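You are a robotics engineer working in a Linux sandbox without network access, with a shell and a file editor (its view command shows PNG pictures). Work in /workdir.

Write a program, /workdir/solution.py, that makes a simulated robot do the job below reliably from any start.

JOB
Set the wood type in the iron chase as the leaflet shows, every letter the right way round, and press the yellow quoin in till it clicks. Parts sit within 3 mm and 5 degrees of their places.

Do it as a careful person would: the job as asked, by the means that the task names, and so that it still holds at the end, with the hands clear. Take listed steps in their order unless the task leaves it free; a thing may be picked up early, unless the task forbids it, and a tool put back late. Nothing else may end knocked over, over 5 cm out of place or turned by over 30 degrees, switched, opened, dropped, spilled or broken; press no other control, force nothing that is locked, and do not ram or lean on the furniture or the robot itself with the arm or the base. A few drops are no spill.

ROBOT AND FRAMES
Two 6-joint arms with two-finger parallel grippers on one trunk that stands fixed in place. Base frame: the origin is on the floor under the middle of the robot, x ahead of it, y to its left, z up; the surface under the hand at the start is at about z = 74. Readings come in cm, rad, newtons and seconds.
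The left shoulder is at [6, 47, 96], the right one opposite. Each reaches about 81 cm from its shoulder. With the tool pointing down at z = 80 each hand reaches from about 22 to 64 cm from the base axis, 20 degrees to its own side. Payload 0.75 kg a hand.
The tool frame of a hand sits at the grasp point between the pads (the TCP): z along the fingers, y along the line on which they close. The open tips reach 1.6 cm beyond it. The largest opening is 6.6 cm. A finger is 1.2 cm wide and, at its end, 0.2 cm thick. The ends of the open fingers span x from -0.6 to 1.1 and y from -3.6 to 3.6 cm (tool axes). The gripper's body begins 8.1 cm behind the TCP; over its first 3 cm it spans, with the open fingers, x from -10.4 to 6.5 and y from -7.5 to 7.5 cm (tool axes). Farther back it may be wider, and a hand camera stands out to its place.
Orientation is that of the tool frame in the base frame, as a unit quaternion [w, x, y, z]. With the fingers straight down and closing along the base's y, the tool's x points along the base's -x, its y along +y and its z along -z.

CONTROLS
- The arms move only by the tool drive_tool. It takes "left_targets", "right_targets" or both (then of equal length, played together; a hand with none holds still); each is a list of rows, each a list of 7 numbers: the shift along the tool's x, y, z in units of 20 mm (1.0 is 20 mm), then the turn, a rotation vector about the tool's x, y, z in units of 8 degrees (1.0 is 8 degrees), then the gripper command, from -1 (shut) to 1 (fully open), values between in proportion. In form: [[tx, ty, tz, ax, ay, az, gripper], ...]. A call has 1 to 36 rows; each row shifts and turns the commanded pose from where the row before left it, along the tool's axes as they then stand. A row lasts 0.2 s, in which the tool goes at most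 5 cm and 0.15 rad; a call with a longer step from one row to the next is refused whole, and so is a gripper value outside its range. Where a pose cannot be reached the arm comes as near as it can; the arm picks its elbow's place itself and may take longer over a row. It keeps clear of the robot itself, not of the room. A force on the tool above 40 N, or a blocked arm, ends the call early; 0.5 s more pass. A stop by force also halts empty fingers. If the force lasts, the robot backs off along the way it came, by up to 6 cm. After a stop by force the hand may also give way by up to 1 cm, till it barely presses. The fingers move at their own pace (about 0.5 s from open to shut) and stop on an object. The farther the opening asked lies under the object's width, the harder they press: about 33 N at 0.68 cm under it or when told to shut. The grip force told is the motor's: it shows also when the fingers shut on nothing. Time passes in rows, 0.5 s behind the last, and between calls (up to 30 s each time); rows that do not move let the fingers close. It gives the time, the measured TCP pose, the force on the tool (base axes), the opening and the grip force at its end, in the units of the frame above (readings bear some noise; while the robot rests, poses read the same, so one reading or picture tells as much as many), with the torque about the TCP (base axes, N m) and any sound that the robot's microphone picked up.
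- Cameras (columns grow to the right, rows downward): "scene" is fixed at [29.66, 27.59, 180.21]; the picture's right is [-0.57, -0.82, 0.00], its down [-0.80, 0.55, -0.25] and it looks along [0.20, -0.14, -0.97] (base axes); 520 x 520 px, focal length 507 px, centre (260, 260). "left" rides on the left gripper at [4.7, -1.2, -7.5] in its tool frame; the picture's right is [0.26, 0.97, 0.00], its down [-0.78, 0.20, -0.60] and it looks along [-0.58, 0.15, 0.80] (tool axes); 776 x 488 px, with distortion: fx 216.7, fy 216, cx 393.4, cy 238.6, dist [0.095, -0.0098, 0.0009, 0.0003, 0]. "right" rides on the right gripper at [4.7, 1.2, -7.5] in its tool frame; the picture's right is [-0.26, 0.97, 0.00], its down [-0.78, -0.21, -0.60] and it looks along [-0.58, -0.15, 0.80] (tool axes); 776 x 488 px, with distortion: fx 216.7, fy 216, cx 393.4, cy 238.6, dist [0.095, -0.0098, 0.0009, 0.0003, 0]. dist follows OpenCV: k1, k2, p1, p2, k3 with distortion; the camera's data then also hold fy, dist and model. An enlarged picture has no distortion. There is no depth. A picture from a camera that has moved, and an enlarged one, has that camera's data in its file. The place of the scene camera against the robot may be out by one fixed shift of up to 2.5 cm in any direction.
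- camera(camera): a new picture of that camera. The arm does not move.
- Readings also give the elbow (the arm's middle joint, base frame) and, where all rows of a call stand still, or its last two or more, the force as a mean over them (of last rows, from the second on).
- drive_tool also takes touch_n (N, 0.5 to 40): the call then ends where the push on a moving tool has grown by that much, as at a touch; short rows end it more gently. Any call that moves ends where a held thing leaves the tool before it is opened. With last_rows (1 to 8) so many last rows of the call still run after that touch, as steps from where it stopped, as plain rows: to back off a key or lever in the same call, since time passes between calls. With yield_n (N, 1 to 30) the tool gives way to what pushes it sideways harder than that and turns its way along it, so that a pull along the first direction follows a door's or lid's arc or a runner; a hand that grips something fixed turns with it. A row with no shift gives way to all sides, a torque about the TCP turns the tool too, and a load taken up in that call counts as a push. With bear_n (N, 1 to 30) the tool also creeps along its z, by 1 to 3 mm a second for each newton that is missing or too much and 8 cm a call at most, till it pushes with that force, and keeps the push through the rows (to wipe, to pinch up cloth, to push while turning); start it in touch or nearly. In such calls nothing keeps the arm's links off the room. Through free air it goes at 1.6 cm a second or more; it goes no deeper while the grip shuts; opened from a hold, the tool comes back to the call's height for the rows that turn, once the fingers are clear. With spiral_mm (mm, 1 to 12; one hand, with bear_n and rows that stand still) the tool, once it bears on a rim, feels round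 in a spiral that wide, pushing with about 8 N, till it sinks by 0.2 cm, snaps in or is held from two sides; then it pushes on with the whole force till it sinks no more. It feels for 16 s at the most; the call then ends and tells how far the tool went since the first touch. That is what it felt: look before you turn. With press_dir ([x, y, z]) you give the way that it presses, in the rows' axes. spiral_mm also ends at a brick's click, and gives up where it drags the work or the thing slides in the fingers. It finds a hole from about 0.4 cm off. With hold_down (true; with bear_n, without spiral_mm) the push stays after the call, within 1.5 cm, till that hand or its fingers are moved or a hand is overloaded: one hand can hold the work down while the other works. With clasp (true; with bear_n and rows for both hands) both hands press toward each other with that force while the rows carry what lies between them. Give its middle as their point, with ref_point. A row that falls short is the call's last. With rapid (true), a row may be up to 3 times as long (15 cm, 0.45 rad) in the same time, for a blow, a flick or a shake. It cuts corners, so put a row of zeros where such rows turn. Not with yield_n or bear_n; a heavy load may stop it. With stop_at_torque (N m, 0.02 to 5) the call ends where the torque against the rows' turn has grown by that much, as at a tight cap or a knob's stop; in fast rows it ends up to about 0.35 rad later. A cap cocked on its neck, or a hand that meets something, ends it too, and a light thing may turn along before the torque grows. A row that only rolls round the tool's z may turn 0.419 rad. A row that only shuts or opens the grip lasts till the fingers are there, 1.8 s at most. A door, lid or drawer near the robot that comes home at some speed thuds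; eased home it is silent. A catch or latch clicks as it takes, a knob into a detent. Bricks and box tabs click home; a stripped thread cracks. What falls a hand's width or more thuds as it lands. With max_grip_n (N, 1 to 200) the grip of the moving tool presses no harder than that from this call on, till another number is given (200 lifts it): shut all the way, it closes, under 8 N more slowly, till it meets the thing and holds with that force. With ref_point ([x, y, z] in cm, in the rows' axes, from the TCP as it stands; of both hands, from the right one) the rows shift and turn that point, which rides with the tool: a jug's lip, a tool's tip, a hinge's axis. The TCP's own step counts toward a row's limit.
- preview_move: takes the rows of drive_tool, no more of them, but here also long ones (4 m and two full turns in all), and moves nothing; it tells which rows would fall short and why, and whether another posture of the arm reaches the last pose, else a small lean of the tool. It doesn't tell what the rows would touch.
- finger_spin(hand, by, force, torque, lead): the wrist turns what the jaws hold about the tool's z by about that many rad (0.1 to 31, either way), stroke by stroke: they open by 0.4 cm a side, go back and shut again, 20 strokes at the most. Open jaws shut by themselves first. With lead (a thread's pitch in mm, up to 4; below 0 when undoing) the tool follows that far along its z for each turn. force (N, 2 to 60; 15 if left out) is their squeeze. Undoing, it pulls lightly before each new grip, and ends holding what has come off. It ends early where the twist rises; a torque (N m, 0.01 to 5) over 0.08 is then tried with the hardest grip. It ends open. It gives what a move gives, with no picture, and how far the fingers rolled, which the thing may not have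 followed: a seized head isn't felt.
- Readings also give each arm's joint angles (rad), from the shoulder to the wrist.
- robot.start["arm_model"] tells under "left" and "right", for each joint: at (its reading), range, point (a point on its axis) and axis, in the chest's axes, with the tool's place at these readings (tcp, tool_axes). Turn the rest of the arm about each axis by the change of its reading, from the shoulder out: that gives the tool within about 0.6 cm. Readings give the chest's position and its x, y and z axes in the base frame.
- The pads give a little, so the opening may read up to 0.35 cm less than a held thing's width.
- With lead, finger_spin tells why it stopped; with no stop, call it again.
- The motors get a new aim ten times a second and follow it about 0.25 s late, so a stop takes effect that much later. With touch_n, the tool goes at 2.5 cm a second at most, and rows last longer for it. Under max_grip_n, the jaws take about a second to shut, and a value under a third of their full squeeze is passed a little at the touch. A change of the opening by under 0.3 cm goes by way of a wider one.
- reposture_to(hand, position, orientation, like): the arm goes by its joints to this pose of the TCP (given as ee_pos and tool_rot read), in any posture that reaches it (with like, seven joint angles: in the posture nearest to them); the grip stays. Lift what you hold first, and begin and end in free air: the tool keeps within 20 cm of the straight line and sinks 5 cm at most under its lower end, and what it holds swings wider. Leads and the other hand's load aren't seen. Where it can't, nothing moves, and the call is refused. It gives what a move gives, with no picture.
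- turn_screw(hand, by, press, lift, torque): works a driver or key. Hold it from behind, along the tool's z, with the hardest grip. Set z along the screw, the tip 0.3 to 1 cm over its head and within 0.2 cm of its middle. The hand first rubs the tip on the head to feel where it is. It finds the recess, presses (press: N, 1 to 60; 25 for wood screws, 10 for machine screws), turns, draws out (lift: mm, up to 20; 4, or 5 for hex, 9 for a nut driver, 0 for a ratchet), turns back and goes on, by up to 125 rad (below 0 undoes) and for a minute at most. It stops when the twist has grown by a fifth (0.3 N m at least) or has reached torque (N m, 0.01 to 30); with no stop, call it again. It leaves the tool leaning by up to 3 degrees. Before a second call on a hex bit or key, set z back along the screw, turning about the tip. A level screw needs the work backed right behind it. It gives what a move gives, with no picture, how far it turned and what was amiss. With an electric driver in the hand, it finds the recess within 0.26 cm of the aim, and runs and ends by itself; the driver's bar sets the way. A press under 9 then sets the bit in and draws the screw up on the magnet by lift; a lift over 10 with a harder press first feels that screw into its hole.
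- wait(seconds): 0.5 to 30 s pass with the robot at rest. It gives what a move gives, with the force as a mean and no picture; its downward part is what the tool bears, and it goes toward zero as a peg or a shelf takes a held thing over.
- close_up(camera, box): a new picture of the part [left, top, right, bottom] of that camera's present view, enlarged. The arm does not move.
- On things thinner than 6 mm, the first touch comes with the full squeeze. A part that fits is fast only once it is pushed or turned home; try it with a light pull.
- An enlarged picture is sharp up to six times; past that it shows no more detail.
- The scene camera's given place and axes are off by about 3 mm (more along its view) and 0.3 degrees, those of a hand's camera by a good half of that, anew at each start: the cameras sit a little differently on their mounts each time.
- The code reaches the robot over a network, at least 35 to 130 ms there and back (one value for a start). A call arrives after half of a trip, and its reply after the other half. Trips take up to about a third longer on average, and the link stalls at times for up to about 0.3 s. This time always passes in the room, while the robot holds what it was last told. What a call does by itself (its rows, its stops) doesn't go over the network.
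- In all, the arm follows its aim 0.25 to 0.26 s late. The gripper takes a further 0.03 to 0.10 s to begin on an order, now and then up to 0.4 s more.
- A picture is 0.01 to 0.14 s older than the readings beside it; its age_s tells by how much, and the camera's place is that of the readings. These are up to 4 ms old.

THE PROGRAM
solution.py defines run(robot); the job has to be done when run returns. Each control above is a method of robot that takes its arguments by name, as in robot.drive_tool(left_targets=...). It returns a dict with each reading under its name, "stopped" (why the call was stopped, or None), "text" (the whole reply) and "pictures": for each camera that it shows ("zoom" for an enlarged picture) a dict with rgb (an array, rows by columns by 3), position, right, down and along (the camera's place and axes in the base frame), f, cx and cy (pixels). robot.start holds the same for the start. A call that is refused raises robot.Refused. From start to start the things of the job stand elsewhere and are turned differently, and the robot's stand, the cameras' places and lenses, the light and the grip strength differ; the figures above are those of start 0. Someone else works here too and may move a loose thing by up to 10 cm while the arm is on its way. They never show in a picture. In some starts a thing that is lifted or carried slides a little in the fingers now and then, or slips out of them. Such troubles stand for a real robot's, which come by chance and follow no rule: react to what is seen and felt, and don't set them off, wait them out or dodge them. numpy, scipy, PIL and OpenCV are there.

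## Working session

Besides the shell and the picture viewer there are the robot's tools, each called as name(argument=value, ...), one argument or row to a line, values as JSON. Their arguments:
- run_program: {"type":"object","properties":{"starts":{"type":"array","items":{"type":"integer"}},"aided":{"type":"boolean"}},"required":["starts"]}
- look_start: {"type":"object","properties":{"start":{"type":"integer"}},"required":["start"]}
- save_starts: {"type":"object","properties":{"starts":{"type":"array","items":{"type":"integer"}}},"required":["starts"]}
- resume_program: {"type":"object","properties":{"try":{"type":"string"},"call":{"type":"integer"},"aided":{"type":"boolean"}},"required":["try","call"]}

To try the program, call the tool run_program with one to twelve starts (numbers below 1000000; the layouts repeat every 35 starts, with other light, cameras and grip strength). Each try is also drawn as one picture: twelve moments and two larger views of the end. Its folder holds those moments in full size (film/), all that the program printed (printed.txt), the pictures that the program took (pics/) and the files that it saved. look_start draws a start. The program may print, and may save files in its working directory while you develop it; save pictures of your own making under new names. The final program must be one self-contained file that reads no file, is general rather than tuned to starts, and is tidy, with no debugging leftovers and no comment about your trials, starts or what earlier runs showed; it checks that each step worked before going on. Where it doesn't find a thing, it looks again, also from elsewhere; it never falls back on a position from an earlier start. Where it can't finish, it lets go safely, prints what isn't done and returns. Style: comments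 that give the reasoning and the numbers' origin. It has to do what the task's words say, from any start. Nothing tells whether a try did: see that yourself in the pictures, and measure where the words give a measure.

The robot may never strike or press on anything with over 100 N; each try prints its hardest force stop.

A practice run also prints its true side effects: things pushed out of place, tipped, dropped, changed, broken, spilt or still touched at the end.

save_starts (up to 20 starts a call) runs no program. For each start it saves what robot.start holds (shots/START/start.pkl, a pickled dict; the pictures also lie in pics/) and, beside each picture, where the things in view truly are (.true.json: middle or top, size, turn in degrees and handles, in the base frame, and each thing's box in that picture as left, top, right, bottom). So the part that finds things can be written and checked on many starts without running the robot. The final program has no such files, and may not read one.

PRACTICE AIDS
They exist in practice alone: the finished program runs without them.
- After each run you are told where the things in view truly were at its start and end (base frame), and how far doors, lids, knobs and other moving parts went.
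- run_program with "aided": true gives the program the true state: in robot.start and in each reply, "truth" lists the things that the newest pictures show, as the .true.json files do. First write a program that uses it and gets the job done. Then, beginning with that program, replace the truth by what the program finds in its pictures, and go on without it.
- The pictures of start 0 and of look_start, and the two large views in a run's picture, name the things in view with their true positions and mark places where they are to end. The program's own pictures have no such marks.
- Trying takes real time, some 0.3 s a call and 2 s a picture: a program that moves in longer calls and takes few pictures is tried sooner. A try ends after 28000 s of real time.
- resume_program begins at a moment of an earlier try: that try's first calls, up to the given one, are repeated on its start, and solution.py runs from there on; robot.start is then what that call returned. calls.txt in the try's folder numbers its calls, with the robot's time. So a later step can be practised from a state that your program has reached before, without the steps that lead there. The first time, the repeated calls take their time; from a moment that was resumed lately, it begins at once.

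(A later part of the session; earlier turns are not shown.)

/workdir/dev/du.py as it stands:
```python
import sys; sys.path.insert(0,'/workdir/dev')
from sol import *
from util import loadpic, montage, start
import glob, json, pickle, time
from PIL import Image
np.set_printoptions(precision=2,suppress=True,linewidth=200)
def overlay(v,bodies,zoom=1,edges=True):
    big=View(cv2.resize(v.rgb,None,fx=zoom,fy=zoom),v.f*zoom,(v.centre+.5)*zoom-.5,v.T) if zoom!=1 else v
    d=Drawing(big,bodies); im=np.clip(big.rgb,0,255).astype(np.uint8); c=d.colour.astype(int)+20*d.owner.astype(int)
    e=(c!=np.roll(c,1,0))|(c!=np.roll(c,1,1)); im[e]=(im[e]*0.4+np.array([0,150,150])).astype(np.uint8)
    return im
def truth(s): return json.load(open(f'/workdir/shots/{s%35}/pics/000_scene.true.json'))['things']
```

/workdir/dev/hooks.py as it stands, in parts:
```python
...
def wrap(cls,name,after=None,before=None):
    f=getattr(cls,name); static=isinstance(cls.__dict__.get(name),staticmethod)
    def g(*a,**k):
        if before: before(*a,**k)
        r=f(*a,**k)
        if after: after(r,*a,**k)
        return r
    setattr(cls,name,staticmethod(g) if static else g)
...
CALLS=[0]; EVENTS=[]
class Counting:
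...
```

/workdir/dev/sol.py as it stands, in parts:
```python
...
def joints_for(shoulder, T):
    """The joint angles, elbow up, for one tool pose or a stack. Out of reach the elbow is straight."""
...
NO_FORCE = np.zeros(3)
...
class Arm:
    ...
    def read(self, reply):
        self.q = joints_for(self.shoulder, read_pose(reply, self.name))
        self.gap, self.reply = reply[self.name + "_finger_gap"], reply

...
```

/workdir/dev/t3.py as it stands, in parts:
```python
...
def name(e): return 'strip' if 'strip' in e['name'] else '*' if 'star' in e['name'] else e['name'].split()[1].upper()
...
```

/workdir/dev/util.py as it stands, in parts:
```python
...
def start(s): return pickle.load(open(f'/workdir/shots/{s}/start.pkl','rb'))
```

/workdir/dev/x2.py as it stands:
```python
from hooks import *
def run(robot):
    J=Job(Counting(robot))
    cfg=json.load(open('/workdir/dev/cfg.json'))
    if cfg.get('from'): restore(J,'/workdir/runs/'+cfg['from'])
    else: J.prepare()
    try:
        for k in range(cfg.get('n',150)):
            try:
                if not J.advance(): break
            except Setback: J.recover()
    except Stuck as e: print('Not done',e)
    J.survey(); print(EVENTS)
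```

resume_program(
  try="013_start14",
  call=50,
)

```text
start 14: the program crashed; ended at 130 s after 0 calls; force stops 0; side effects: none; picture: runs/014_start14/film.png
truly, at the start (base frame, cm): letter m block middle [42.7, -23.7, 76.1], turned -93.0 degrees; letter e block middle [28.2, -29.3, 76.1], turned 152.0 degrees; letter r block middle [39.9, 23.7, 76.1], turned -111.0 degrees; letter r block middle [32.9, -15.4, 76.1], turned -138.0 degrees; letter y block middle [51.2, 28.6, 76.1], turned -109.0 degrees; spacing strip middle [28.6, 26.8, 75.5], turned -98.0 degrees; star ornament middle [56.4, -20.6, 75.6], turned -59.0 degrees; letter a block middle [52.5, -27.9, 76.1], turned -26.0 degrees; letter n block middle [55.7, -13.2, 75.7], turned 34.0 degrees; letter d block middle [56.7, -6.7, 75.2], turned -144.0 degrees; star ornament middle [56.2, 17.2, 75.6], turned -166.0 degrees; spacing strip middle [26.7, -17.6, 75.5], turned -83.0 degrees; letter b block middle [30.4, 14.3, 76.1], turned 15.0 degrees; letter r block middle [34.9, -33.7, 75.6], turned 148.0 degrees; letter i block middle [57.1, -0.3, 75.2], turned -67.0 degrees; letter g block middle [49.8, 38.5, 75.2], turned 2.0 degrees
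truly, at the end (base frame, cm): letter m block middle [42.7, -23.7, 76.1], turned -93.0 degrees; letter e block middle [28.2, -29.3, 76.1], turned 152.0 degrees; letter r block middle [39.9, 23.7, 76.1], turned -111.0 degrees; letter r block middle [32.9, -15.4, 76.1], turned -138.0 degrees; letter y block middle [51.2, 28.6, 76.1], turned -109.0 degrees; spacing strip middle [28.6, 26.8, 75.5], turned -98.0 degrees; star ornament middle [56.4, -20.6, 75.6], turned -59.0 degrees; letter a block middle [52.5, -27.9, 76.1], turned -26.0 degrees; letter n block middle [55.7, -13.2, 75.7], turned 34.0 degrees; letter d block middle [56.7, -6.7, 75.2], turned -144.0 degrees; star ornament middle [56.2, 17.2, 75.6], turned -166.0 degrees; spacing strip middle [26.7, -17.6, 75.5], turned -83.0 degrees; letter b block middle [30.4, 14.3, 76.1], turned 15.0 degrees; letter r block middle [34.9, -33.7, 75.6], turned 148.0 degrees; letter i block middle [57.1, -0.3, 75.2], turned -67.0 degrees; letter g block middle [49.8, 38.5, 75.2], turned 2.0 degrees
Traceback (most recent call last):
  File "solution.py", line 4, in run
    def run(robot): x2.run(robot)
                    ~~~~~~^^^^^^^
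  File "/workdir/dev/x2.py", line 3, in run
    J=Job(Counting(robot))
  File "/workdir/dev/sol.py", line 1653, in __init__
    self.scene, self.arms = Scene(robot), [Arm(robot, "left"), Arm(robot, "right")]
                                           ~~~^^^^^^^^^^^^^^^
  File "/workdir/dev/sol.py", line 958, in __init__
    self.mount = inv(self.ordered) @ View.of(robot.start["pictures"][name]).T
                                             ~~~~~~~~~~~~~~~~~~~~~~~^^^^^^
KeyError: 'left'
```

```bash
cd /workdir; python3 - <<'E'
s=open('dev/x2.py').read()
s=s.replace('''    J=Job(Counting(robot))
    cfg=json.load(open('/workdir/dev/cfg.json'))
''','''    cfg=json.load(open('/workdir/dev/cfg.json')); C=Counting(robot)
    if cfg.get('from'): C.start=start(0)
    J=Job(C)
''')
open('dev/x2.py','w').write(s)
E
```

```text
(no output)
```

resume_program(
  try="013_start14",
  call=50,
)

```text
start 14: the program ran to its end; ended at 285 s after 109 calls; force stops 0; side effects: none; picture: runs/015_start14/film.png
truly, at the start (base frame, cm): letter m block middle [42.7, -23.7, 76.1], turned -93.0 degrees; letter e block middle [28.2, -29.3, 76.1], turned 152.0 degrees; letter r block middle [39.9, 23.7, 76.1], turned -111.0 degrees; letter r block middle [32.9, -15.4, 76.1], turned -138.0 degrees; letter y block middle [51.2, 28.6, 76.1], turned -109.0 degrees; spacing strip middle [28.6, 26.8, 75.5], turned -98.0 degrees; star ornament middle [56.4, -20.6, 75.6], turned -59.0 degrees; letter a block middle [52.5, -27.9, 76.1], turned -26.0 degrees; letter n block middle [55.7, -13.2, 75.7], turned 34.0 degrees; letter d block middle [56.7, -6.7, 75.2], turned -144.0 degrees; star ornament middle [56.2, 17.2, 75.6], turned -166.0 degrees; spacing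 strip middle [26.7, -17.6, 75.5], turned -83.0 degrees; letter b block middle [30.4, 14.3, 76.1], turned 15.0 degrees; letter r block middle [34.9, -33.7, 75.6], turned 148.0 degrees; letter i block middle [57.1, -0.3, 75.2], turned -67.0 degrees; letter g block middle [49.8, 38.5, 75.2], turned 2.0 degrees
truly, at the end (base frame, cm): letter m block middle [49.0, -5.6, 76.4], turned -90.0 degrees; letter e block middle [28.2, -29.3, 76.1], turned 152.0 degrees; letter r block middle [39.9, 23.7, 76.1], turned -111.0 degrees; letter r block middle [32.9, -15.4, 76.1], turned -138.0 degrees; letter y block middle [51.2, 28.6, 76.1], turned -109.0 degrees; spacing strip middle [28.6, 26.8, 75.5], turned -98.0 degrees; star ornament middle [56.4, -20.6, 75.6], turned -59.0 degrees; letter a block middle [52.5, -27.9, 76.1], turned -26.0 degrees; letter n block middle [55.7, -13.2, 75.7], turned 34.0 degrees; letter d block middle [56.7, -6.7, 75.2], turned -144.0 degrees; star ornament middle [56.2, 17.2, 75.6], turned -166.0 degrees; spacing strip middle [26.7, -17.6, 75.5], turned -83.0 degrees; letter b block middle [30.4, 14.3, 76.1], turned 15.0 degrees; letter r block middle [34.9, -33.7, 75.6], turned 148.0 degrees; letter i block middle [57.1, -0.3, 75.2], turned -67.0 degrees; letter g block middle [49.8, 38.5, 75.2], turned 2.0 degrees
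["the fingers didn't get down beside E", "the fingers didn't get down beside E", "the fingers didn't get down beside E", "the fingers didn't get down beside E", "the fingers didn't get down beside E"]
```

```bash
cd /workdir; cut -c1-200 runs/015_start14/log.txt | head -50; ls runs/015_start14/ov
```

```text
   0 > fetch ('M', True) #50
   0   grasp cost 1.1 r w 3.4 tip [0.   0.   0.29] lean 10
   0 > take M(-0.29 -24.24 1.00 y-2.5 t0.0) #50
   0   grasp cost 1.1 r w 3.4 tip [0.   0.   0.29] lean 10
  15 look 1 r ok 0.97/231 corr [-0.   -0.03 -0.01] [-0.05 -0.04 -0.  ] sd 0.03 0.09 M(-0.28 -24.20 1.00 y-2.6 t0.0) 0.89
  15   grasp cost -0.2 r w 3.4 tip [0.   0.   0.29] lean 10
  17   lower r lean 10 elbow 1.82 [0.09 0.07 0.07]
  18   grip 0.00 gap 3.28
  21   seat [ 0.02 -0.03 -0.05] [1.23 0.88 0.42] y -0.02
  21 look 2 r ok 0.99/214 corr [ 0.   -0.    0.01] [ 0.02 -0.02  0.  ] sd 0.02 0.08 M(-0.42 -24.24 4.51 y-2.1 t1.8~) 0.82
  21 > put M #60
  21   way True 2 [ 5.5  -5.6   1.52] [ 6.   -6.1   1.42]
  25   seat [-0.01  0.03 -0.07] [-1.26 -2.   -0.51] y 0.01
  25 look 3 r ok 0.95/401 corr [-0.01 -0.01  0.  ] [0.05 0.   0.03] sd 0.03 0.07 M(5.39 -5.77 4.69 y0.2 t2.4~) 0.85
  26   way True 2 [ 5.5  -5.6   1.52] [ 6.   -6.1   1.42]
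  29   lower r lean 11 elbow 0.89 [ 0.01  0.01 -0.05]
  31   slide [ 1.5 -1.5  0. ] [ 6.   -6.05  1.44] miss [-0.    0.05  0.02] [-0.55 -0.75  0.24]
  33   grip 4.43 gap 4.42
  36 look 4 r ok 0.99/348 corr [-0.   -0.01  0.01] [ 0.02 -0.    0.  ] sd 0.02 0.07 M(5.99 -6.04 1.30 y-0.0 t0.0) 0.90
  36 > fetch ('E', True) #69
  36   grasp cost 0.9 r w 3.4 tip [0.   0.   0.38] lean 20
  36 > take E(-14.84 -29.85 1.00 y-118.4 t0.0) #69
  36   grasp cost 0.9 r w 3.4 tip [0.   0.   0.38] lean 20
  44 look 5 r ok 0.99/262 corr [-0.02 -0.02 -0.  ] [-0.02  0.03  0.01] sd 0.03 0.09 E(-14.83 -29.82 1.00 y-118.2 t0.0) 0.93
  44   grasp cost 0.1 r w 3.4 tip [0.   0.   0.38] lean 20
  47   lower r lean 20 elbow 2.43 [-0.17 -0.07  0.4 ]
  47 !! Setback the fingers didn't get down beside E #75
  47 > recover  #75
  62 survey 19 missing [] st(-14.45 26.36 0.58 y172.6 t0.0):94/0 st(-16.36 -18.13 0.58 y7.4 t0.0):95/0 qu(-16.60 0.03 0.55 y-0.4 t0.0):84/0 Y(8.22 28.18 1.00 y-18.1 t0.0):89/0 M(5.99 -6.04 1.30 y-0.0 
  62 > fetch ('E', True) #88
  62   grasp cost 1.4 r w 3.4 tip [0.   0.   0.38] lean 20
  62 > take E(-14.83 -29.82 1.00 y-118.2 t0.0) #88
  62   grasp cost 1.4 r w 3.4 tip [0.   0.   0.38] lean 20
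  70 look 6 r ok 0.97/235 corr [-0.01  0.   -0.01] [0.02 0.01 0.01] sd 0.03 0.08 E(-14.81 -29.83 1.00 y-118.3 t0.0) 0.94
  71   grasp cost 0.1 r w 3.4 tip [0.   0.   0.38] lean 20
  73   lower r lean 20 elbow 2.43 [-0.1  -0.02  0.61]
  73 !! Setback the fingers didn't get down beside E #93
  73 > recover  #93
  87 survey 19 missing [] st(-14.45 26.36 0.58 y172.6 t0.0):94/0 st(-16.35 -18.14 0.58 y7.4 t0.0):95/0 qu(-16.60 0.03 0.55 y-0.4 t0.0):84/0 Y(8.22 28.18 1.00 y-18.1 t0.0):89/0 M(5.99 -6.04 1.30 y-0.0 
  87 > fetch ('E', True) #106
  87   grasp cost 1.4 r w 3.4 tip [0.   0.   0.38] lean 20
  87 > take E(-14.81 -29.83 1.00 y-118.3 t0.0) #106
  87   grasp cost 1.4 r w 3.4 tip [0.   0.   0.38] lean 20
  93 look 7 r ok 0.99/242 corr [-0.  0.  0.] [0.01 0.   0.01] sd 0.02 0.07 E(-14.81 -29.84 1.00 y-118.2 t0.0) 0.95
  93   grasp cost 0.1 r w 3.4 tip [0.   0.   0.38] lean 20
  95   lower r lean 20 elbow 2.43 [ 0.   -0.02  0.66]
  95 !! Setback the fingers didn't get down beside E #110
  95 > recover  #110
 109 survey 19 missing [] st(-14.45 26.36 0.58 y172.6 t0.0):94/0 st(-16.35 -18.14 0.58 y7.4 t0.0):95/0 qu(-16.60 0.03 0.55 y-0.4 t0.0):84/0 Y(8.22 28.18 1.00 y-18.1 t0.0):89/0 M(5.99 -6.04 1.30 y-0.0 
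 109 > fetch ('E', True) #123
001.jpg
002.jpg
003.jpg
004.jpg
005.jpg
006.jpg
007.jpg
008.jpg
009.jpg
```

```bash
cd /workdir; cat >> dev/hooks.py <<'E'
JL=open('joints.txt','w',buffering=1) if '/runs/' in os.getcwd() else sys.stdout
def before_follow(a,path,force=NO_FORCE,free=True,**k): a._q0=a.q.copy()
def after_follow(r,a,path,force=NO_FORCE,free=True,**k):
    I=lambda v:np.int32(np.round(np.array(v)*1000)); aim=joints_for(a.shoulder,a.ordered)
    print('#%d'%CALLS[0],a.name[0],'F' if free else 'c','q',a.q,'d',I(path[-1]-a._q0),'res',I(a.q-path[-1]),'q-aim',I(a.q-aim),'sag',I(a.lag[:,0]),'w',I(a.lag[:,1]),file=JL)
    DATA.append((a.name,free,np.array(force),a._q0,np.array(path),a.q.copy(),aim,a.load is not None,a.reply[a.name+'_wrist_force']))
DATA=[]
wrap(Arm,'follow',after_follow,before_follow)
import atexit
if '/runs/' in os.getcwd(): atexit.register(lambda:pickle.dump(DATA,open('moves.pkl','wb')))
E
echo '{"from":"015_start14/st/69.pkl","n":2}' > dev/cfg.json; sed -n 66,72p runs/015_start14/calls.txt; wc -l runs/015_start14/calls.txt
```

```text
66 165.3 s drive_tool
67 166.3 s drive_tool
68 167.7 s drive_tool
69 167.8 s close_up
70 176.1 s drive_tool
71 179.1 s drive_tool
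72 179.2 s close_up
159 runs/015_start14/calls.txt
```

resume_program(
  try="015_start14",
  call=69,
)

```text
start 14: the program ran to its end; ended at 217 s after 37 calls; force stops 0; side effects: none; picture: runs/016_start14/film.png
truly, at the start (base frame, cm): letter m block middle [42.7, -23.7, 76.1], turned -93.0 degrees; letter e block middle [28.2, -29.3, 76.1], turned 152.0 degrees; letter r block middle [39.9, 23.7, 76.1], turned -111.0 degrees; letter r block middle [32.9, -15.4, 76.1], turned -138.0 degrees; letter y block middle [51.2, 28.6, 76.1], turned -109.0 degrees; spacing strip middle [28.6, 26.8, 75.5], turned -98.0 degrees; star ornament middle [56.4, -20.6, 75.6], turned -59.0 degrees; letter a block middle [52.5, -27.9, 76.1], turned -26.0 degrees; letter n block middle [55.7, -13.2, 75.7], turned 34.0 degrees; letter d block middle [56.7, -6.7, 75.2], turned -144.0 degrees; star ornament middle [56.2, 17.2, 75.6], turned -166.0 degrees; spacing strip middle [26.7, -17.6, 75.5], turned -83.0 degrees; letter b block middle [30.4, 14.3, 76.1], turned 15.0 degrees; letter r block middle [34.9, -33.7, 75.6], turned 148.0 degrees; letter i block middle [57.1, -0.3, 75.2], turned -67.0 degrees; letter g block middle [49.8, 38.5, 75.2], turned 2.0 degrees
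truly, at the end (base frame, cm): letter m block middle [49.0, -5.6, 76.4], turned -90.0 degrees; letter e block middle [28.2, -29.3, 76.1], turned 152.0 degrees; letter r block middle [39.9, 23.7, 76.1], turned -111.0 degrees; letter r block middle [32.9, -15.4, 76.1], turned -138.0 degrees; letter y block middle [51.2, 28.6, 76.1], turned -109.0 degrees; spacing strip middle [28.6, 26.8, 75.5], turned -98.0 degrees; star ornament middle [56.4, -20.6, 75.6], turned -59.0 degrees; letter a block middle [52.5, -27.9, 76.1], turned -26.0 degrees; letter n block middle [55.7, -13.2, 75.7], turned 34.0 degrees; letter d block middle [56.7, -6.7, 75.2], turned -144.0 degrees; star ornament middle [56.2, 17.2, 75.6], turned -166.0 degrees; spacing strip middle [26.7, -17.6, 75.5], turned -83.0 degrees; letter b block middle [30.4, 14.3, 76.1], turned 15.0 degrees; letter r block middle [34.9, -33.7, 75.6], turned 148.0 degrees; letter i block middle [57.1, -0.3, 75.2], turned -67.0 degrees; letter g block middle [49.8, 38.5, 75.2], turned 2.0 degrees
["the fingers didn't get down beside E", "the fingers didn't get down beside E"]
```

```bash
cd /workdir; cut -c1-250 runs/016_start14/joints.txt | sed 's/  */ /g' | head -20
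```

```text
#71 r F q [ 0.93 0.13 2.43 -0.63 0.62 -1.25] d [ 225 -816 1560 -766 -577 -3416] res [ -2 -27 8 11 -11 -16] q-aim [ -9 14 -2 6 2 -10] sag [ -3 5 6 4 0 -14] w [ 7 10 9 3 2 4]
#73 r F q [ 0.93 0.24 2.44 -0.72 0.55 -1.15] d [ 1 126 -5 -114 -68 134] res [ -3 -18 3 31 8 -39] q-aim [-12 -23 18 37 11 -58] sag [ -5 -9 8 30 7 -36] w [ 7 14 10 4 3 8]
#74 r F q [ 0.93 0.24 2.43 -0.72 0.55 -1.15] d [ 3 18 -3 -31 -8 39] res [ -3 -18 2 31 9 -39] q-aim [-15 -41 11 65 19 -83] sag [ -8 -24 8 52 13 -57] w [ 7 15 10 5 3 8]
#75 r F q [ 0.93 0.24 2.43 -0.72 0.55 -1.15] d [ 3 18 -2 -31 -9 39] res [ -2 -17 2 31 9 -40] q-aim [ -17 -57 10 89 25 -104] sag [-10 -40 8 75 19 -79] w [ 7 16 10 5 4 8]
#76 r F q [ 0.93 0.14 2.42 -0.64 0.64 -1.25] d [ 0 -83 -7 87 72 -103] res [ -1 -15 -6 -9 14 3] q-aim [-10 -38 12 60 29 -67] sag [-10 -51 4 69 28 -76] w [ 7 13 9 5 1 8]
#78 r F q [ 0.65 0.07 1.85 -0.07 1.27 0.03] d [-293 -190 -584 702 689 1129] res [ 11 64 11 -69 -33 83] q-aim [ 8 1 24 -5 -6 -1] sag [ 0 -23 14 41 0 -49] w [ 7 10 10 5 2 6]
#79 r F q [ 1.66 -0.38 2.17 -0.03 1.37 0.06] d [1003 -472 327 69 103 -19] res [ 1 20 0 -35 -2 51] q-aim [-6 7 4 1 -4 -4] sag [ 1 -5 14 12 -2 -21] w [ 7 13 10 5 2 4]
#89 r F q [ 0.63 0.03 1.83 -0.01 1.31 -0.04] d [-1015 388 -338 35 -68 -115] res [-9 23 -7 -8 5 20] q-aim [-1 5 16 -1 6 3] sag [-7 14 8 4 3 -5] w [5 9 8 5 3 8]
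#90 r F q [ 0.94 0.16 2.42 -0.64 0.62 -1.24] d [ 301 131 596 -635 -681 -1199] res [ 3 0 -6 5 -2 -7] q-aim [-9 5 -6 14 4 -4] sag [ -4 15 3 9 1 -11] w [5 9 9 5 3 7]
#92 r F q [ 0.94 0.16 2.43 -0.65 0.63 -1.22] d [-5 0 2 2 9 -1] res [ 4 1 0 -8 -1 13] q-aim [ 5 15 3 -4 -4 2] sag [ -2 15 3 5 0 -11] w [7 9 9 5 4 7]
#93 r F q [ 0.93 0.23 2.44 -0.73 0.56 -1.13] d [ -5 98 7 -98 -82 112] res [ 1 -27 5 23 16 -17] q-aim [ 6 -21 -1 32 20 -36] sag [ -1 -10 7 23 12 -22] w [ 7 10 9 5 5 8]
#94 r F q [ 0.93 0.15 2.43 -0.65 0.63 -1.22] d [ 0 -74 -6 79 63 -93] res [ 0 -3 -2 -3 10 6] q-aim [-1 -3 15 15 17 -8] sag [ -1 -12 6 20 19 -18] w [7 9 8 5 3 8]
#96 r F q [ 0.64 0.03 1.84 -0.01 1.28 -0.04] d [-290 -160 -594 670 689 1150] res [ -4 23 8 -14 -20 15] q-aim [ 3 2 22 2 -4 -11] sag [-4 9 13 7 0 -4] w [7 7 9 5 4 7]
#97 r F q [ 1.66 -0.41 2.17 -0. 1.38 0.01] d [1018 -431 331 14 90 49] res [ 5 -2 -6 0 5 3] q-aim [-7 14 -2 2 2 -8] sag [ 0 7 8 7 5 -1] w [ 6 7 10 5 4 7]
```

```bash
cd /workdir && ls && wc -l src/*.py && cat src/a_geometry.py src/b_things.py src/e_kinematics.py
```

```text
build.sh
dev
pics
runs
shots
solution.py
src
start0
    79 src/a_geometry.py
   257 src/b_things.py
   289 src/c_vision.py
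   242 src/d_search.py
    50 src/e_kinematics.py
   235 src/f_arm.py
   216 src/g_scene.py
   272 src/h_planner.py
   334 src/i_job.py
  1974 total
import itertools

import cv2
import numpy as np
from scipy.spatial.transform import Rotation

# ======================================================================================
# Geometry. Poses are 4 x 4 matrices; most helpers also take stacks of them.
# ======================================================================================

EX, EY, EZ = np.eye(3)
DEG = np.pi / 180
SIGNS = np.array(list(itertools.product((-1, 1), repeat=3)))


def rot(vector):
    vector = np.array(vector, float)
    return Rotation.from_rotvec(vector.reshape(-1, 3)).as_matrix().reshape(vector.shape + (3,))


def rotvec(R):
    return Rotation.from_matrix(R.reshape(-1, 3, 3)).as_rotvec().reshape(R.shape[:-1])


def length(v):
    return np.linalg.norm(v, axis=-1)


def unit(v):
    return v / np.maximum(length(v), 1e-9)[..., None]


def pose(p=(0, 0, 0), R=np.eye(3)):
    T = np.zeros(np.broadcast_shapes(np.shape(p)[:-1], R.shape[:-2]) + (4, 4))
    T[..., :3, :3], T[..., :3, 3], T[..., 3, 3] = R, p, 1
    return T


def inv(T):
    R = T[..., :3, :3].swapaxes(-1, -2)
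    return pose(-(R @ T[..., :3, 3:])[..., 0], R)


def apply(T, points):
    points = np.asarray(points, float)
    if T.ndim == 2:
        return points @ T[:3, :3].T + T[:3, 3]
    return points @ T[..., :3, :3].swapaxes(-1, -2) + T[..., None, :3, 3]


def shifted(T, shift):
    return pose(T[..., :3, 3] + shift, T[..., :3, :3])


def turned(T, turn, about):
    return pose(about, rot(turn)) @ shifted(T, -np.asarray(about, float))


def moved(T, step):
    """T after a shift step[:3] and a turn step[3:] about its own origin, in world axes."""
    return pose(T[:3, 3] + step[:3], rot(step[3:]) @ T[:3, :3])


def offset(T, T0):
    """The step that takes T0 to T."""
    return np.r_[T[:3, 3] - T0[:3, 3], rotvec(T[:3, :3] @ T0[:3, :3].T)]


def turn_between(a, b):
    """The rotation vector that takes the direction a to b."""
    axis = np.cross(a, b)
    return unit(axis) * np.arctan2(length(axis), np.dot(a, b))


def box_distance(points, half):
    """Signed distance of points from a box about the origin."""
    d = np.abs(points) - half
    return length(np.maximum(d, 0)) + np.minimum(d.max(-1), 0)


# ======================================================================================
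# The things of the job. The world frame has its origin on the mat under the middle of
# the chase, x toward the red bar and z up. Sizes (cm) were measured in enlarged pictures.
# ======================================================================================

UNKNOWN, TABLE, MAT, RIM, IRON, IRON_SIDE, BED, RED, YELLOW, WOOD, INK, BROWN, HAND = range(13)
PALETTE = np.array([
    (100, 100, 100), (115, 115, 115), (62, 95, 72), (195, 155, 105), (88, 88, 90), (35, 35, 36),
    (165, 165, 165), (165, 60, 60), (210, 170, 65), (175, 125, 72), (66, 62, 60), (125, 84, 60),
    (30, 30, 30)])

MAT_HEIGHT = 74.9                       # above the floor: the table and a board of 0.9
TABLE_Z, BED_Z, WALL_Z = -0.9, 0.3, 1.5
BOARD = (-20.5, 11.5, -32.0, 32.0)      # x from, x to, y from, y to
INNER_X, INNER_Y, WALL = 7.7, 8.3, 1.38  # half sizes of the chase's opening; its wall's width
BLOCK_DEPTH, BLOCK_HEIGHT, RELIEF = 3.4, 2.3, 0.3
STRIP = (1.7, 16.4, 1.15)
QUOIN, KNOB = (1.6, 16.4, 1.1), (1.1, 3.2, 1.1)
BEVEL = 0.02                            # rounded edges make a part look this much smaller
QUOIN_X = -6.85                         # the middle of the yellow band

# The leaflet's rows as the robot sees them, from the far wall on and from left to right.
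ROWS = ("YRREM", "*DNA*", "THGIRB")

# For each block: its width, then the outline of its (mirrored) letter and of the holes in
# it, as pairs of right and up in 0.1 mm.
LETTERS = {
    "A": (3.6, "-158 -149 -99 -149 -79 -96 79 -96 99 -149 158 -149 43 149 -43 149", "-56 -41 0 104 56 -41"),
    "B": (2.9, "123 -149 123 149 -17 149 -93 110 -93 15 -120 -6 -120 -110 -46 -149",
          "66 39 -5 39 -36 63 -10 93 66 93", "66 -92 -29 -92 -64 -76 -64 -46 -38 -18 66 -18"),
    "D": (2.8, "117 -149 117 149 -39 149 -117 108 -117 -108 -39 -149",
          "61 -93 -33 -93 -61 -69 -61 69 -33 93 61 93"),
    "E": (2.7, "113 -149 113 149 -111 149 -111 93 56 93 56 28 -75 28 -75 -28 56 -28 56 -93 -111 -93 -111 -149"),
    "G": (3.1, "-131 66 -78 66 -32 93 31 93 76 66 76 -62 30 -92 -25 -92 -71 -71 -71 -47 3 -47 3 10 -131 10 "
               "-131 -103 -43 -149 43 -149 131 -100 131 100 43 149 -43 149 -131 108"),
    "H": (3.25, "-139 -149 -84 -149 -84 -29 84 -29 84 -149 139 -149 139 149 84 149 84 29 -84 29 -84 149 -139 149"),
    "I": (1.6, "-28 -149 28 -149 28 149 -28 149"),
    "M": (4.4, "-198 -149 -141 -149 -141 78 0 -82 141 78 141 -149 198 -149 198 149 122 149 0 5 -122 149 -198 149"),
    "N": (3.2, "-139 -149 -75 -149 81 55 81 -149 139 -149 139 149 75 149 -81 -55 -81 149 -139 149"),
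    "R": (3.0, "127 -149 127 149 -48 149 -125 109 -123 5 -45 -33 -136 -149 -69 -149 31 -33 72 -33 72 -149",
          "72 24 -35 24 -71 42 -71 74 -38 93 72 93"),
    "T": (2.55, "-27 -149 27 -149 27 92 105 92 105 149 -105 149 -105 92 -27 92"),
    "Y": (3.3, "-28 -149 28 -149 28 -17 146 149 84 149 0 29 -84 149 -146 149 -28 -17"),
    "*": (3.4, "149 0 66 27 105 105 27 66 0 149 -27 66 -105 105 -66 27 -149 0 -66 -27 -105 -105 -27 -66 "
               "0 -149 27 -66 105 -105 66 -27"),
}
# How many turns about the vertical leave a part looking the same.
FOLD = {"H": 2, "I": 2, "N": 2, "*": 4, "strip": 2, "quoin": 2}


def rect(x0, x1, y0, y1):
    return [(x0, y0), (x1, y0), (x1, y1), (x0, y1)]


def centred(size):
    return rect(-size[0] / 2, size[0] / 2, -size[1] / 2, size[1] / 2)


def level(loops, z, colour):
    """One level face. An outline runs counter-clockwise and a hole clockwise."""
    return [([[(x, y, z) for x, y in loop] for loop in loops], colour)]


def prism(loops, z0, z1, colour, side=None):
    faces = level(loops, z1, colour) + level([loop[::-1] for loop in loops], z0, colour)
    for loop in loops:
        for a, b in zip(loop, loop[1:] + loop[:1]):
            faces.append(([[(*a, z0), (*b, z0), (*b, z1), (*a, z1)]], side or colour))
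    return faces


class Shape:
    """Coloured flat faces, with points along their edges for finding them in a picture."""

    def __init__(self, faces, spacing=0.2):
        self.loops = [[np.array(loop, float) for loop in loops] for loops, _ in faces]
        self.colours = np.array([colour for _, colour in faces])
        outlines = [loops[0] for loops in self.loops]
        self.normals = unit(np.array([np.cross(v, np.roll(v, -1, 0)).sum(0) for v in outlines]))
        self.anchors = np.array([v[0] for v in outlines])
        low, high = np.vstack(outlines).min(0), np.vstack(outlines).max(0)
        self.corners = (low + high + SIGNS * (high - low)) / 2
        edges = []
        for face, loops in enumerate(self.loops):
            for loop in loops:
                for a, b in zip(loop, np.roll(loop, -1, 0)):
                    n = max(1, round(length(b - a) / spacing))
                    edges += [(*(a + (b - a) * (k + 0.5) / n), *unit(b - a), face) for k in range(n)]
        edges = np.array(edges)
        self.points, self.directions = edges[:, :3], edges[:, 3:6]
        self.faces = edges[:, 6].astype(int)


class Body:
    def __init__(self, shape, T):
        self.shape, self.T = shape, T


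class Kind:
    """One sort of part. Its frame is in the middle of its box, with the axes of the world
    when it lies at its place. boxes holds the middle and half size of each solid piece."""

    def __init__(self, name):
        self.name, self.fold = name, FOLD.get(name, 1)
        self.long = name not in LETTERS
        self.marks = []
        if self.long:
            size, self.colour = (STRIP, BROWN) if name == "strip" else (QUOIN, YELLOW)
        else:
            width, *outlines = LETTERS[name]
            size, self.colour = (BLOCK_DEPTH, width, BLOCK_HEIGHT - RELIEF), WOOD
            pairs = [np.array(text.split(), float).reshape(-1, 2) / 100 for text in outlines]
            self.marks, rise = [[(up, -right) for right, up in loop] for loop in pairs], RELIEF
        if name == "quoin":
            self.marks, rise = [centred(KNOB)], KNOB[2]
        self.half = np.array(size) / 2
        top = self.half[2]
        faces = prism([centred(2 * (self.half - BEVEL))], -top, top, self.colour)
        self.boxes = [(np.zeros(3), self.half)]
        if self.marks:
            faces += prism(self.marks, top, top + rise, RED if name == "*" else INK)
            self.boxes.append((EZ * (top + rise / 2), np.r_[np.abs(self.marks[0]).max(0), rise / 2]))
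        self.shape = Shape(faces)
        self.corners = np.vstack([middle + SIGNS * half for middle, half in self.boxes])
        # A bare strip is also the same upside down.
        self.likes = [rot(EZ * 2 * np.pi * k / self.fold) for k in range(self.fold)]
        if name == "strip":
            self.likes += [R @ rot(EY * np.pi) for R in self.likes]


KINDS = {name: Kind(name) for name in (*LETTERS, "strip", "quoin")}


class Place:
    """Where a part belongs. step is the leaflet's order of rows, strips and quoin."""

    def __init__(self, name, x, y, step):
        self.kind, self.step = KINDS[name], step
        self.T = pose((x, y, BED_Z + self.kind.half[2]))


def lay_out_places():
    places, x = [], INNER_X
    for number, row in enumerate(ROWS):
        if number:
            places.append(Place("strip", x - STRIP[0] / 2, 0, 2 * number - 1))
            x -= STRIP[0]
        y = STRIP[1] / 2
        for letter in row:
            width = LETTERS[letter][0]
            places.append(Place(letter, x - BLOCK_DEPTH / 2, y - width / 2, 2 * number))
            y -= width
        x -= BLOCK_DEPTH
    return places + [Place("quoin", QUOIN_X, 0, 5)]


CHASE_OUTLINE = centred((2 * (INNER_X + WALL), 2 * (INNER_Y + WALL)))


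def build_bench():
    """The table, the mat on its board and the chase as one fixed body."""
    opening = rect(-INNER_X, INNER_X, -INNER_Y, INNER_Y)
    return Body(Shape(
        level([rect(-60, 60, -90, 90)], TABLE_Z, TABLE)
        + prism([rect(*BOARD)], TABLE_Z, -0.02, RIM)
        + level([rect(*np.add(BOARD, (0.38, -0.38, 0.36, -0.36)))], 0, MAT)
        + prism([CHASE_OUTLINE, opening[::-1]], 0, WALL_Z - 0.03, IRON, IRON_SIDE)
        + level([opening], BED_Z, BED)
        + level([rect(8.0, 8.8, -5.0, 5.0)], WALL_Z - 0.02, RED)
        + level([rect(-7.44, -6.26, -7.87, 7.87)], BED_Z + 0.02, YELLOW), spacing=0.4), pose())


# A finger in the tool's frame, with the inner side of its tip at y = 0. Each cross-section
# holds z, x from, x to, inner y and outer y.
FINGER = ((1.68, -0.1, 0.94, 0.0, 0.15), (-3.15, -1.78, 1.94, 0.46, 2.17), (-4.6, -2.6, 2.6, 0.47, 2.45),
          (-5.4, -2.8, 2.85, 0.48, 2.5), (-8.1, -2.1, 2.1, 0.5, 2.55))
TIP, TIP_HALF = np.array([0.42, 0, 1.68]), 0.52      # between the fingers' ends; half their width


def finger_rings(side):
    return np.array([[(x, side * y, z) for x, y in rect(*extent)[::side]] for z, *extent in FINGER])


def build_finger(side):
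    rings = finger_rings(side)
    faces = [[rings[0]]]
    for u, v in zip(rings, rings[1:]):
        faces += [[[u[i], u[i - 1], v[i - 1], v[i]]] for i in range(4)]
    shape = Shape([(loops, HAND) for loops in faces], spacing=0.07)
    # Only the ends are known well enough to be sought in a picture.
    end = shape.points[:, 2] > -1.2
    shape.points, shape.directions, shape.faces = shape.points[end], shape.directions[end], shape.faces[end]
    return shape


FINGER_SHAPES = {side: build_finger(side) for side in (1, -1)}


def fingers(tool, gap):
    return [Body(shape, tool @ pose(EY * side * gap / 2)) for side, shape in FINGER_SHAPES.items()]


def hand_outline():
    """Points on the fingers' edges and on the rail, camera and bracket behind them, and for each
    point which way it goes as the fingers open."""
    points, sides = [], []
    for z in TIP[2] - np.array([0, 0.35, 0.7, 1.1, 1.6, 2.2, 3.0, 3.9, 4.8, 6.3, 7.1, 8.4]):
        x0, x1, inner, outer = (np.interp(-z, -np.array(FINGER)[:, 0], column) for column in np.array(FINGER).T[1:])
        for side in (1, -1):
            points += [(x, side * y, z) for x, y in rect(x0, x1, inner, outer) + [((x0 + x1) / 2, outer)]]
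            sides += [side] * 5
    points += [(x, y, -8.1) for x in (-1.9, 1.9) for y in np.linspace(-7.5, 7.5, 9)]
    points += [(x, y, z) for x, z in ((4.7, -7.2), (6.5, -8.2), (6.5, -9.6), (-6.0, -9.4), (-8.1, -9.5),
                                      (-10.2, -9.75), (-11.4, -12.4)) for y in (-2.5, 0, 2.5)]
    return np.array(points), np.outer(sides + [0] * (len(points) - len(sides)), EY / 2)


HAND_OUTLINE = hand_outline()


def hand_points(gap):
    return HAND_OUTLINE[0] + np.multiply.outer(gap, HAND_OUTLINE[1])


class Leaflet:
    """The leaflet stands on the table and leans back. T is the middle of its lower edge."""
    WIDTH, SLOPE = 42.0, 0.4

    def __init__(self, T):
        self.T = T

    def depth(self, points):
        """How far points lie behind its face; beside it, less the farther off they are."""
        x, y, z = np.moveaxis(apply(inv(self.T), points), -1, 0)
        return x - self.SLOPE * z - 3 * np.maximum(np.abs(y) - self.WIDTH / 2 - 1.0, 0)


def grid_points():
    """Points on the mat's printed lines, between the crossings, and the lines' directions."""
    cells = [(i, j) for i in range(-10, 5) for j in range(-15, 16)]
    points = np.array([(i + 0.5, j, 0) for i, j in cells] + [(i + 1, j - 0.5, 0) for i, j in cells])
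    return points * 2.003 + 0.515 * EY, np.repeat([EX, EY], len(cells), 0)


PLACES, BENCH, GRID = lay_out_places(), build_bench(), grid_points()


def ground(x, y, margin=0.0):
    """The height of the bare bench; raised areas count as wider by margin."""
    if abs(x) < INNER_X - margin and abs(y) < INNER_Y - margin:
        return BED_Z
    if abs(x) < INNER_X + WALL + margin and abs(y) < INNER_Y + WALL + margin:
        return WALL_Z
    on_board = BOARD[0] - margin < x < BOARD[1] + margin and abs(y) < BOARD[3] + margin
    return 0.0 if on_board else TABLE_Z


# ======================================================================================
# The arm's geometry, worked out from robot.start["arm_model"]. The joints are: heading,
# shoulder, elbow, forearm roll, wrist pitch and tool roll.
# ======================================================================================

SHOULDER = np.array([6.0, 47.0, 96.0])      # the left one; the right is its mirror image
UPPER_ARM, FOREARM, HAND_LENGTH = np.array([5.955, 0, 30.0]), 30.0, 19.98
JOINT_AXES = np.array([EZ, EY, EY, EZ, EY, EZ])
LINKS = np.array([0 * EZ, UPPER_ARM, FOREARM * EZ, 0 * EZ, 0 * EZ, HAND_LENGTH * EZ])
# The joints' ranges, less a margin for errors; a nearly straight elbow or wrist is hard to steer.
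LOWEST, HIGHEST = np.array([-2.9, -1.7, 0.42, -1.4, 0.2, -2.92]), np.array([2.9, 1.17, 2.9, 1.4, 1.7, 2.92])
STRAIGHT_ELBOW = 0.3
DOWN = np.diag([-1.0, 1.0, -1.0])


def chain(shoulder, q):
    """The tool's pose, and each joint's axis and a point on it."""
    R, p, axes, points = np.eye(3), shoulder, [], []
    for turn, axis, link in zip(rot(JOINT_AXES * q[:, None]), JOINT_AXES, LINKS):
        axes.append(R @ axis)
        points.append(p)
        R = R @ turn
        p = p + R @ link
    return pose(p, R), np.array(axes), np.array(points)


def joints_for(shoulder, T):
    """The joint angles, elbow up, for one tool pose or a stack. Out of reach the elbow is straight."""
    wrist = T[..., :3, 3] - T[..., :3, 2] * HAND_LENGTH - shoulder
    upper, kink = length(UPPER_ARM), np.arctan2(UPPER_ARM[0], UPPER_ARM[2])
    bend = np.arccos(np.clip((length(wrist) ** 2 - upper ** 2 - FOREARM ** 2) / (2 * upper * FOREARM), -1, 1))
    heading = np.arctan2(wrist[..., 1], wrist[..., 0])
    pitch = (np.arctan2(length(wrist[..., :2]), wrist[..., 2])
             - np.arctan2(FOREARM * np.sin(bend), upper + FOREARM * np.cos(bend)))
    outward = np.stack([np.cos(heading), np.sin(heading), 0 * heading], -1)
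    forearm = outward * np.sin(pitch + bend)[..., None] + EZ * np.cos(pitch + bend)[..., None]
    sideways = np.cross(EZ, outward)
    M = np.stack([np.cross(sideways, forearm), sideways, forearm], -2) @ T[..., :3, :3]
    return np.stack([heading, pitch - kink, bend + kink, np.arctan2(M[..., 1, 2], M[..., 0, 2]),
                     np.arccos(np.clip(M[..., 2, 2], -1, 1)), np.arctan2(M[..., 2, 1], -M[..., 2, 0])], -1)


def weight_torques(axes, points, tool):
    """Roughly the torque (N m) of the arm's own weight on each joint."""
    masses = ((1.2, (points[1] + points[2]) / 2, 2), (1.0, (points[2] + points[3]) / 2, 3),
              (1.0, tool[:3, 3] - 13 * tool[:3, 2], 6))
    return sum(0.0981 * mass * (np.cross(middle - points, -EZ) * axes).sum(1) * (np.arange(6) < carriers)
               for mass, middle, carriers in masses)
```

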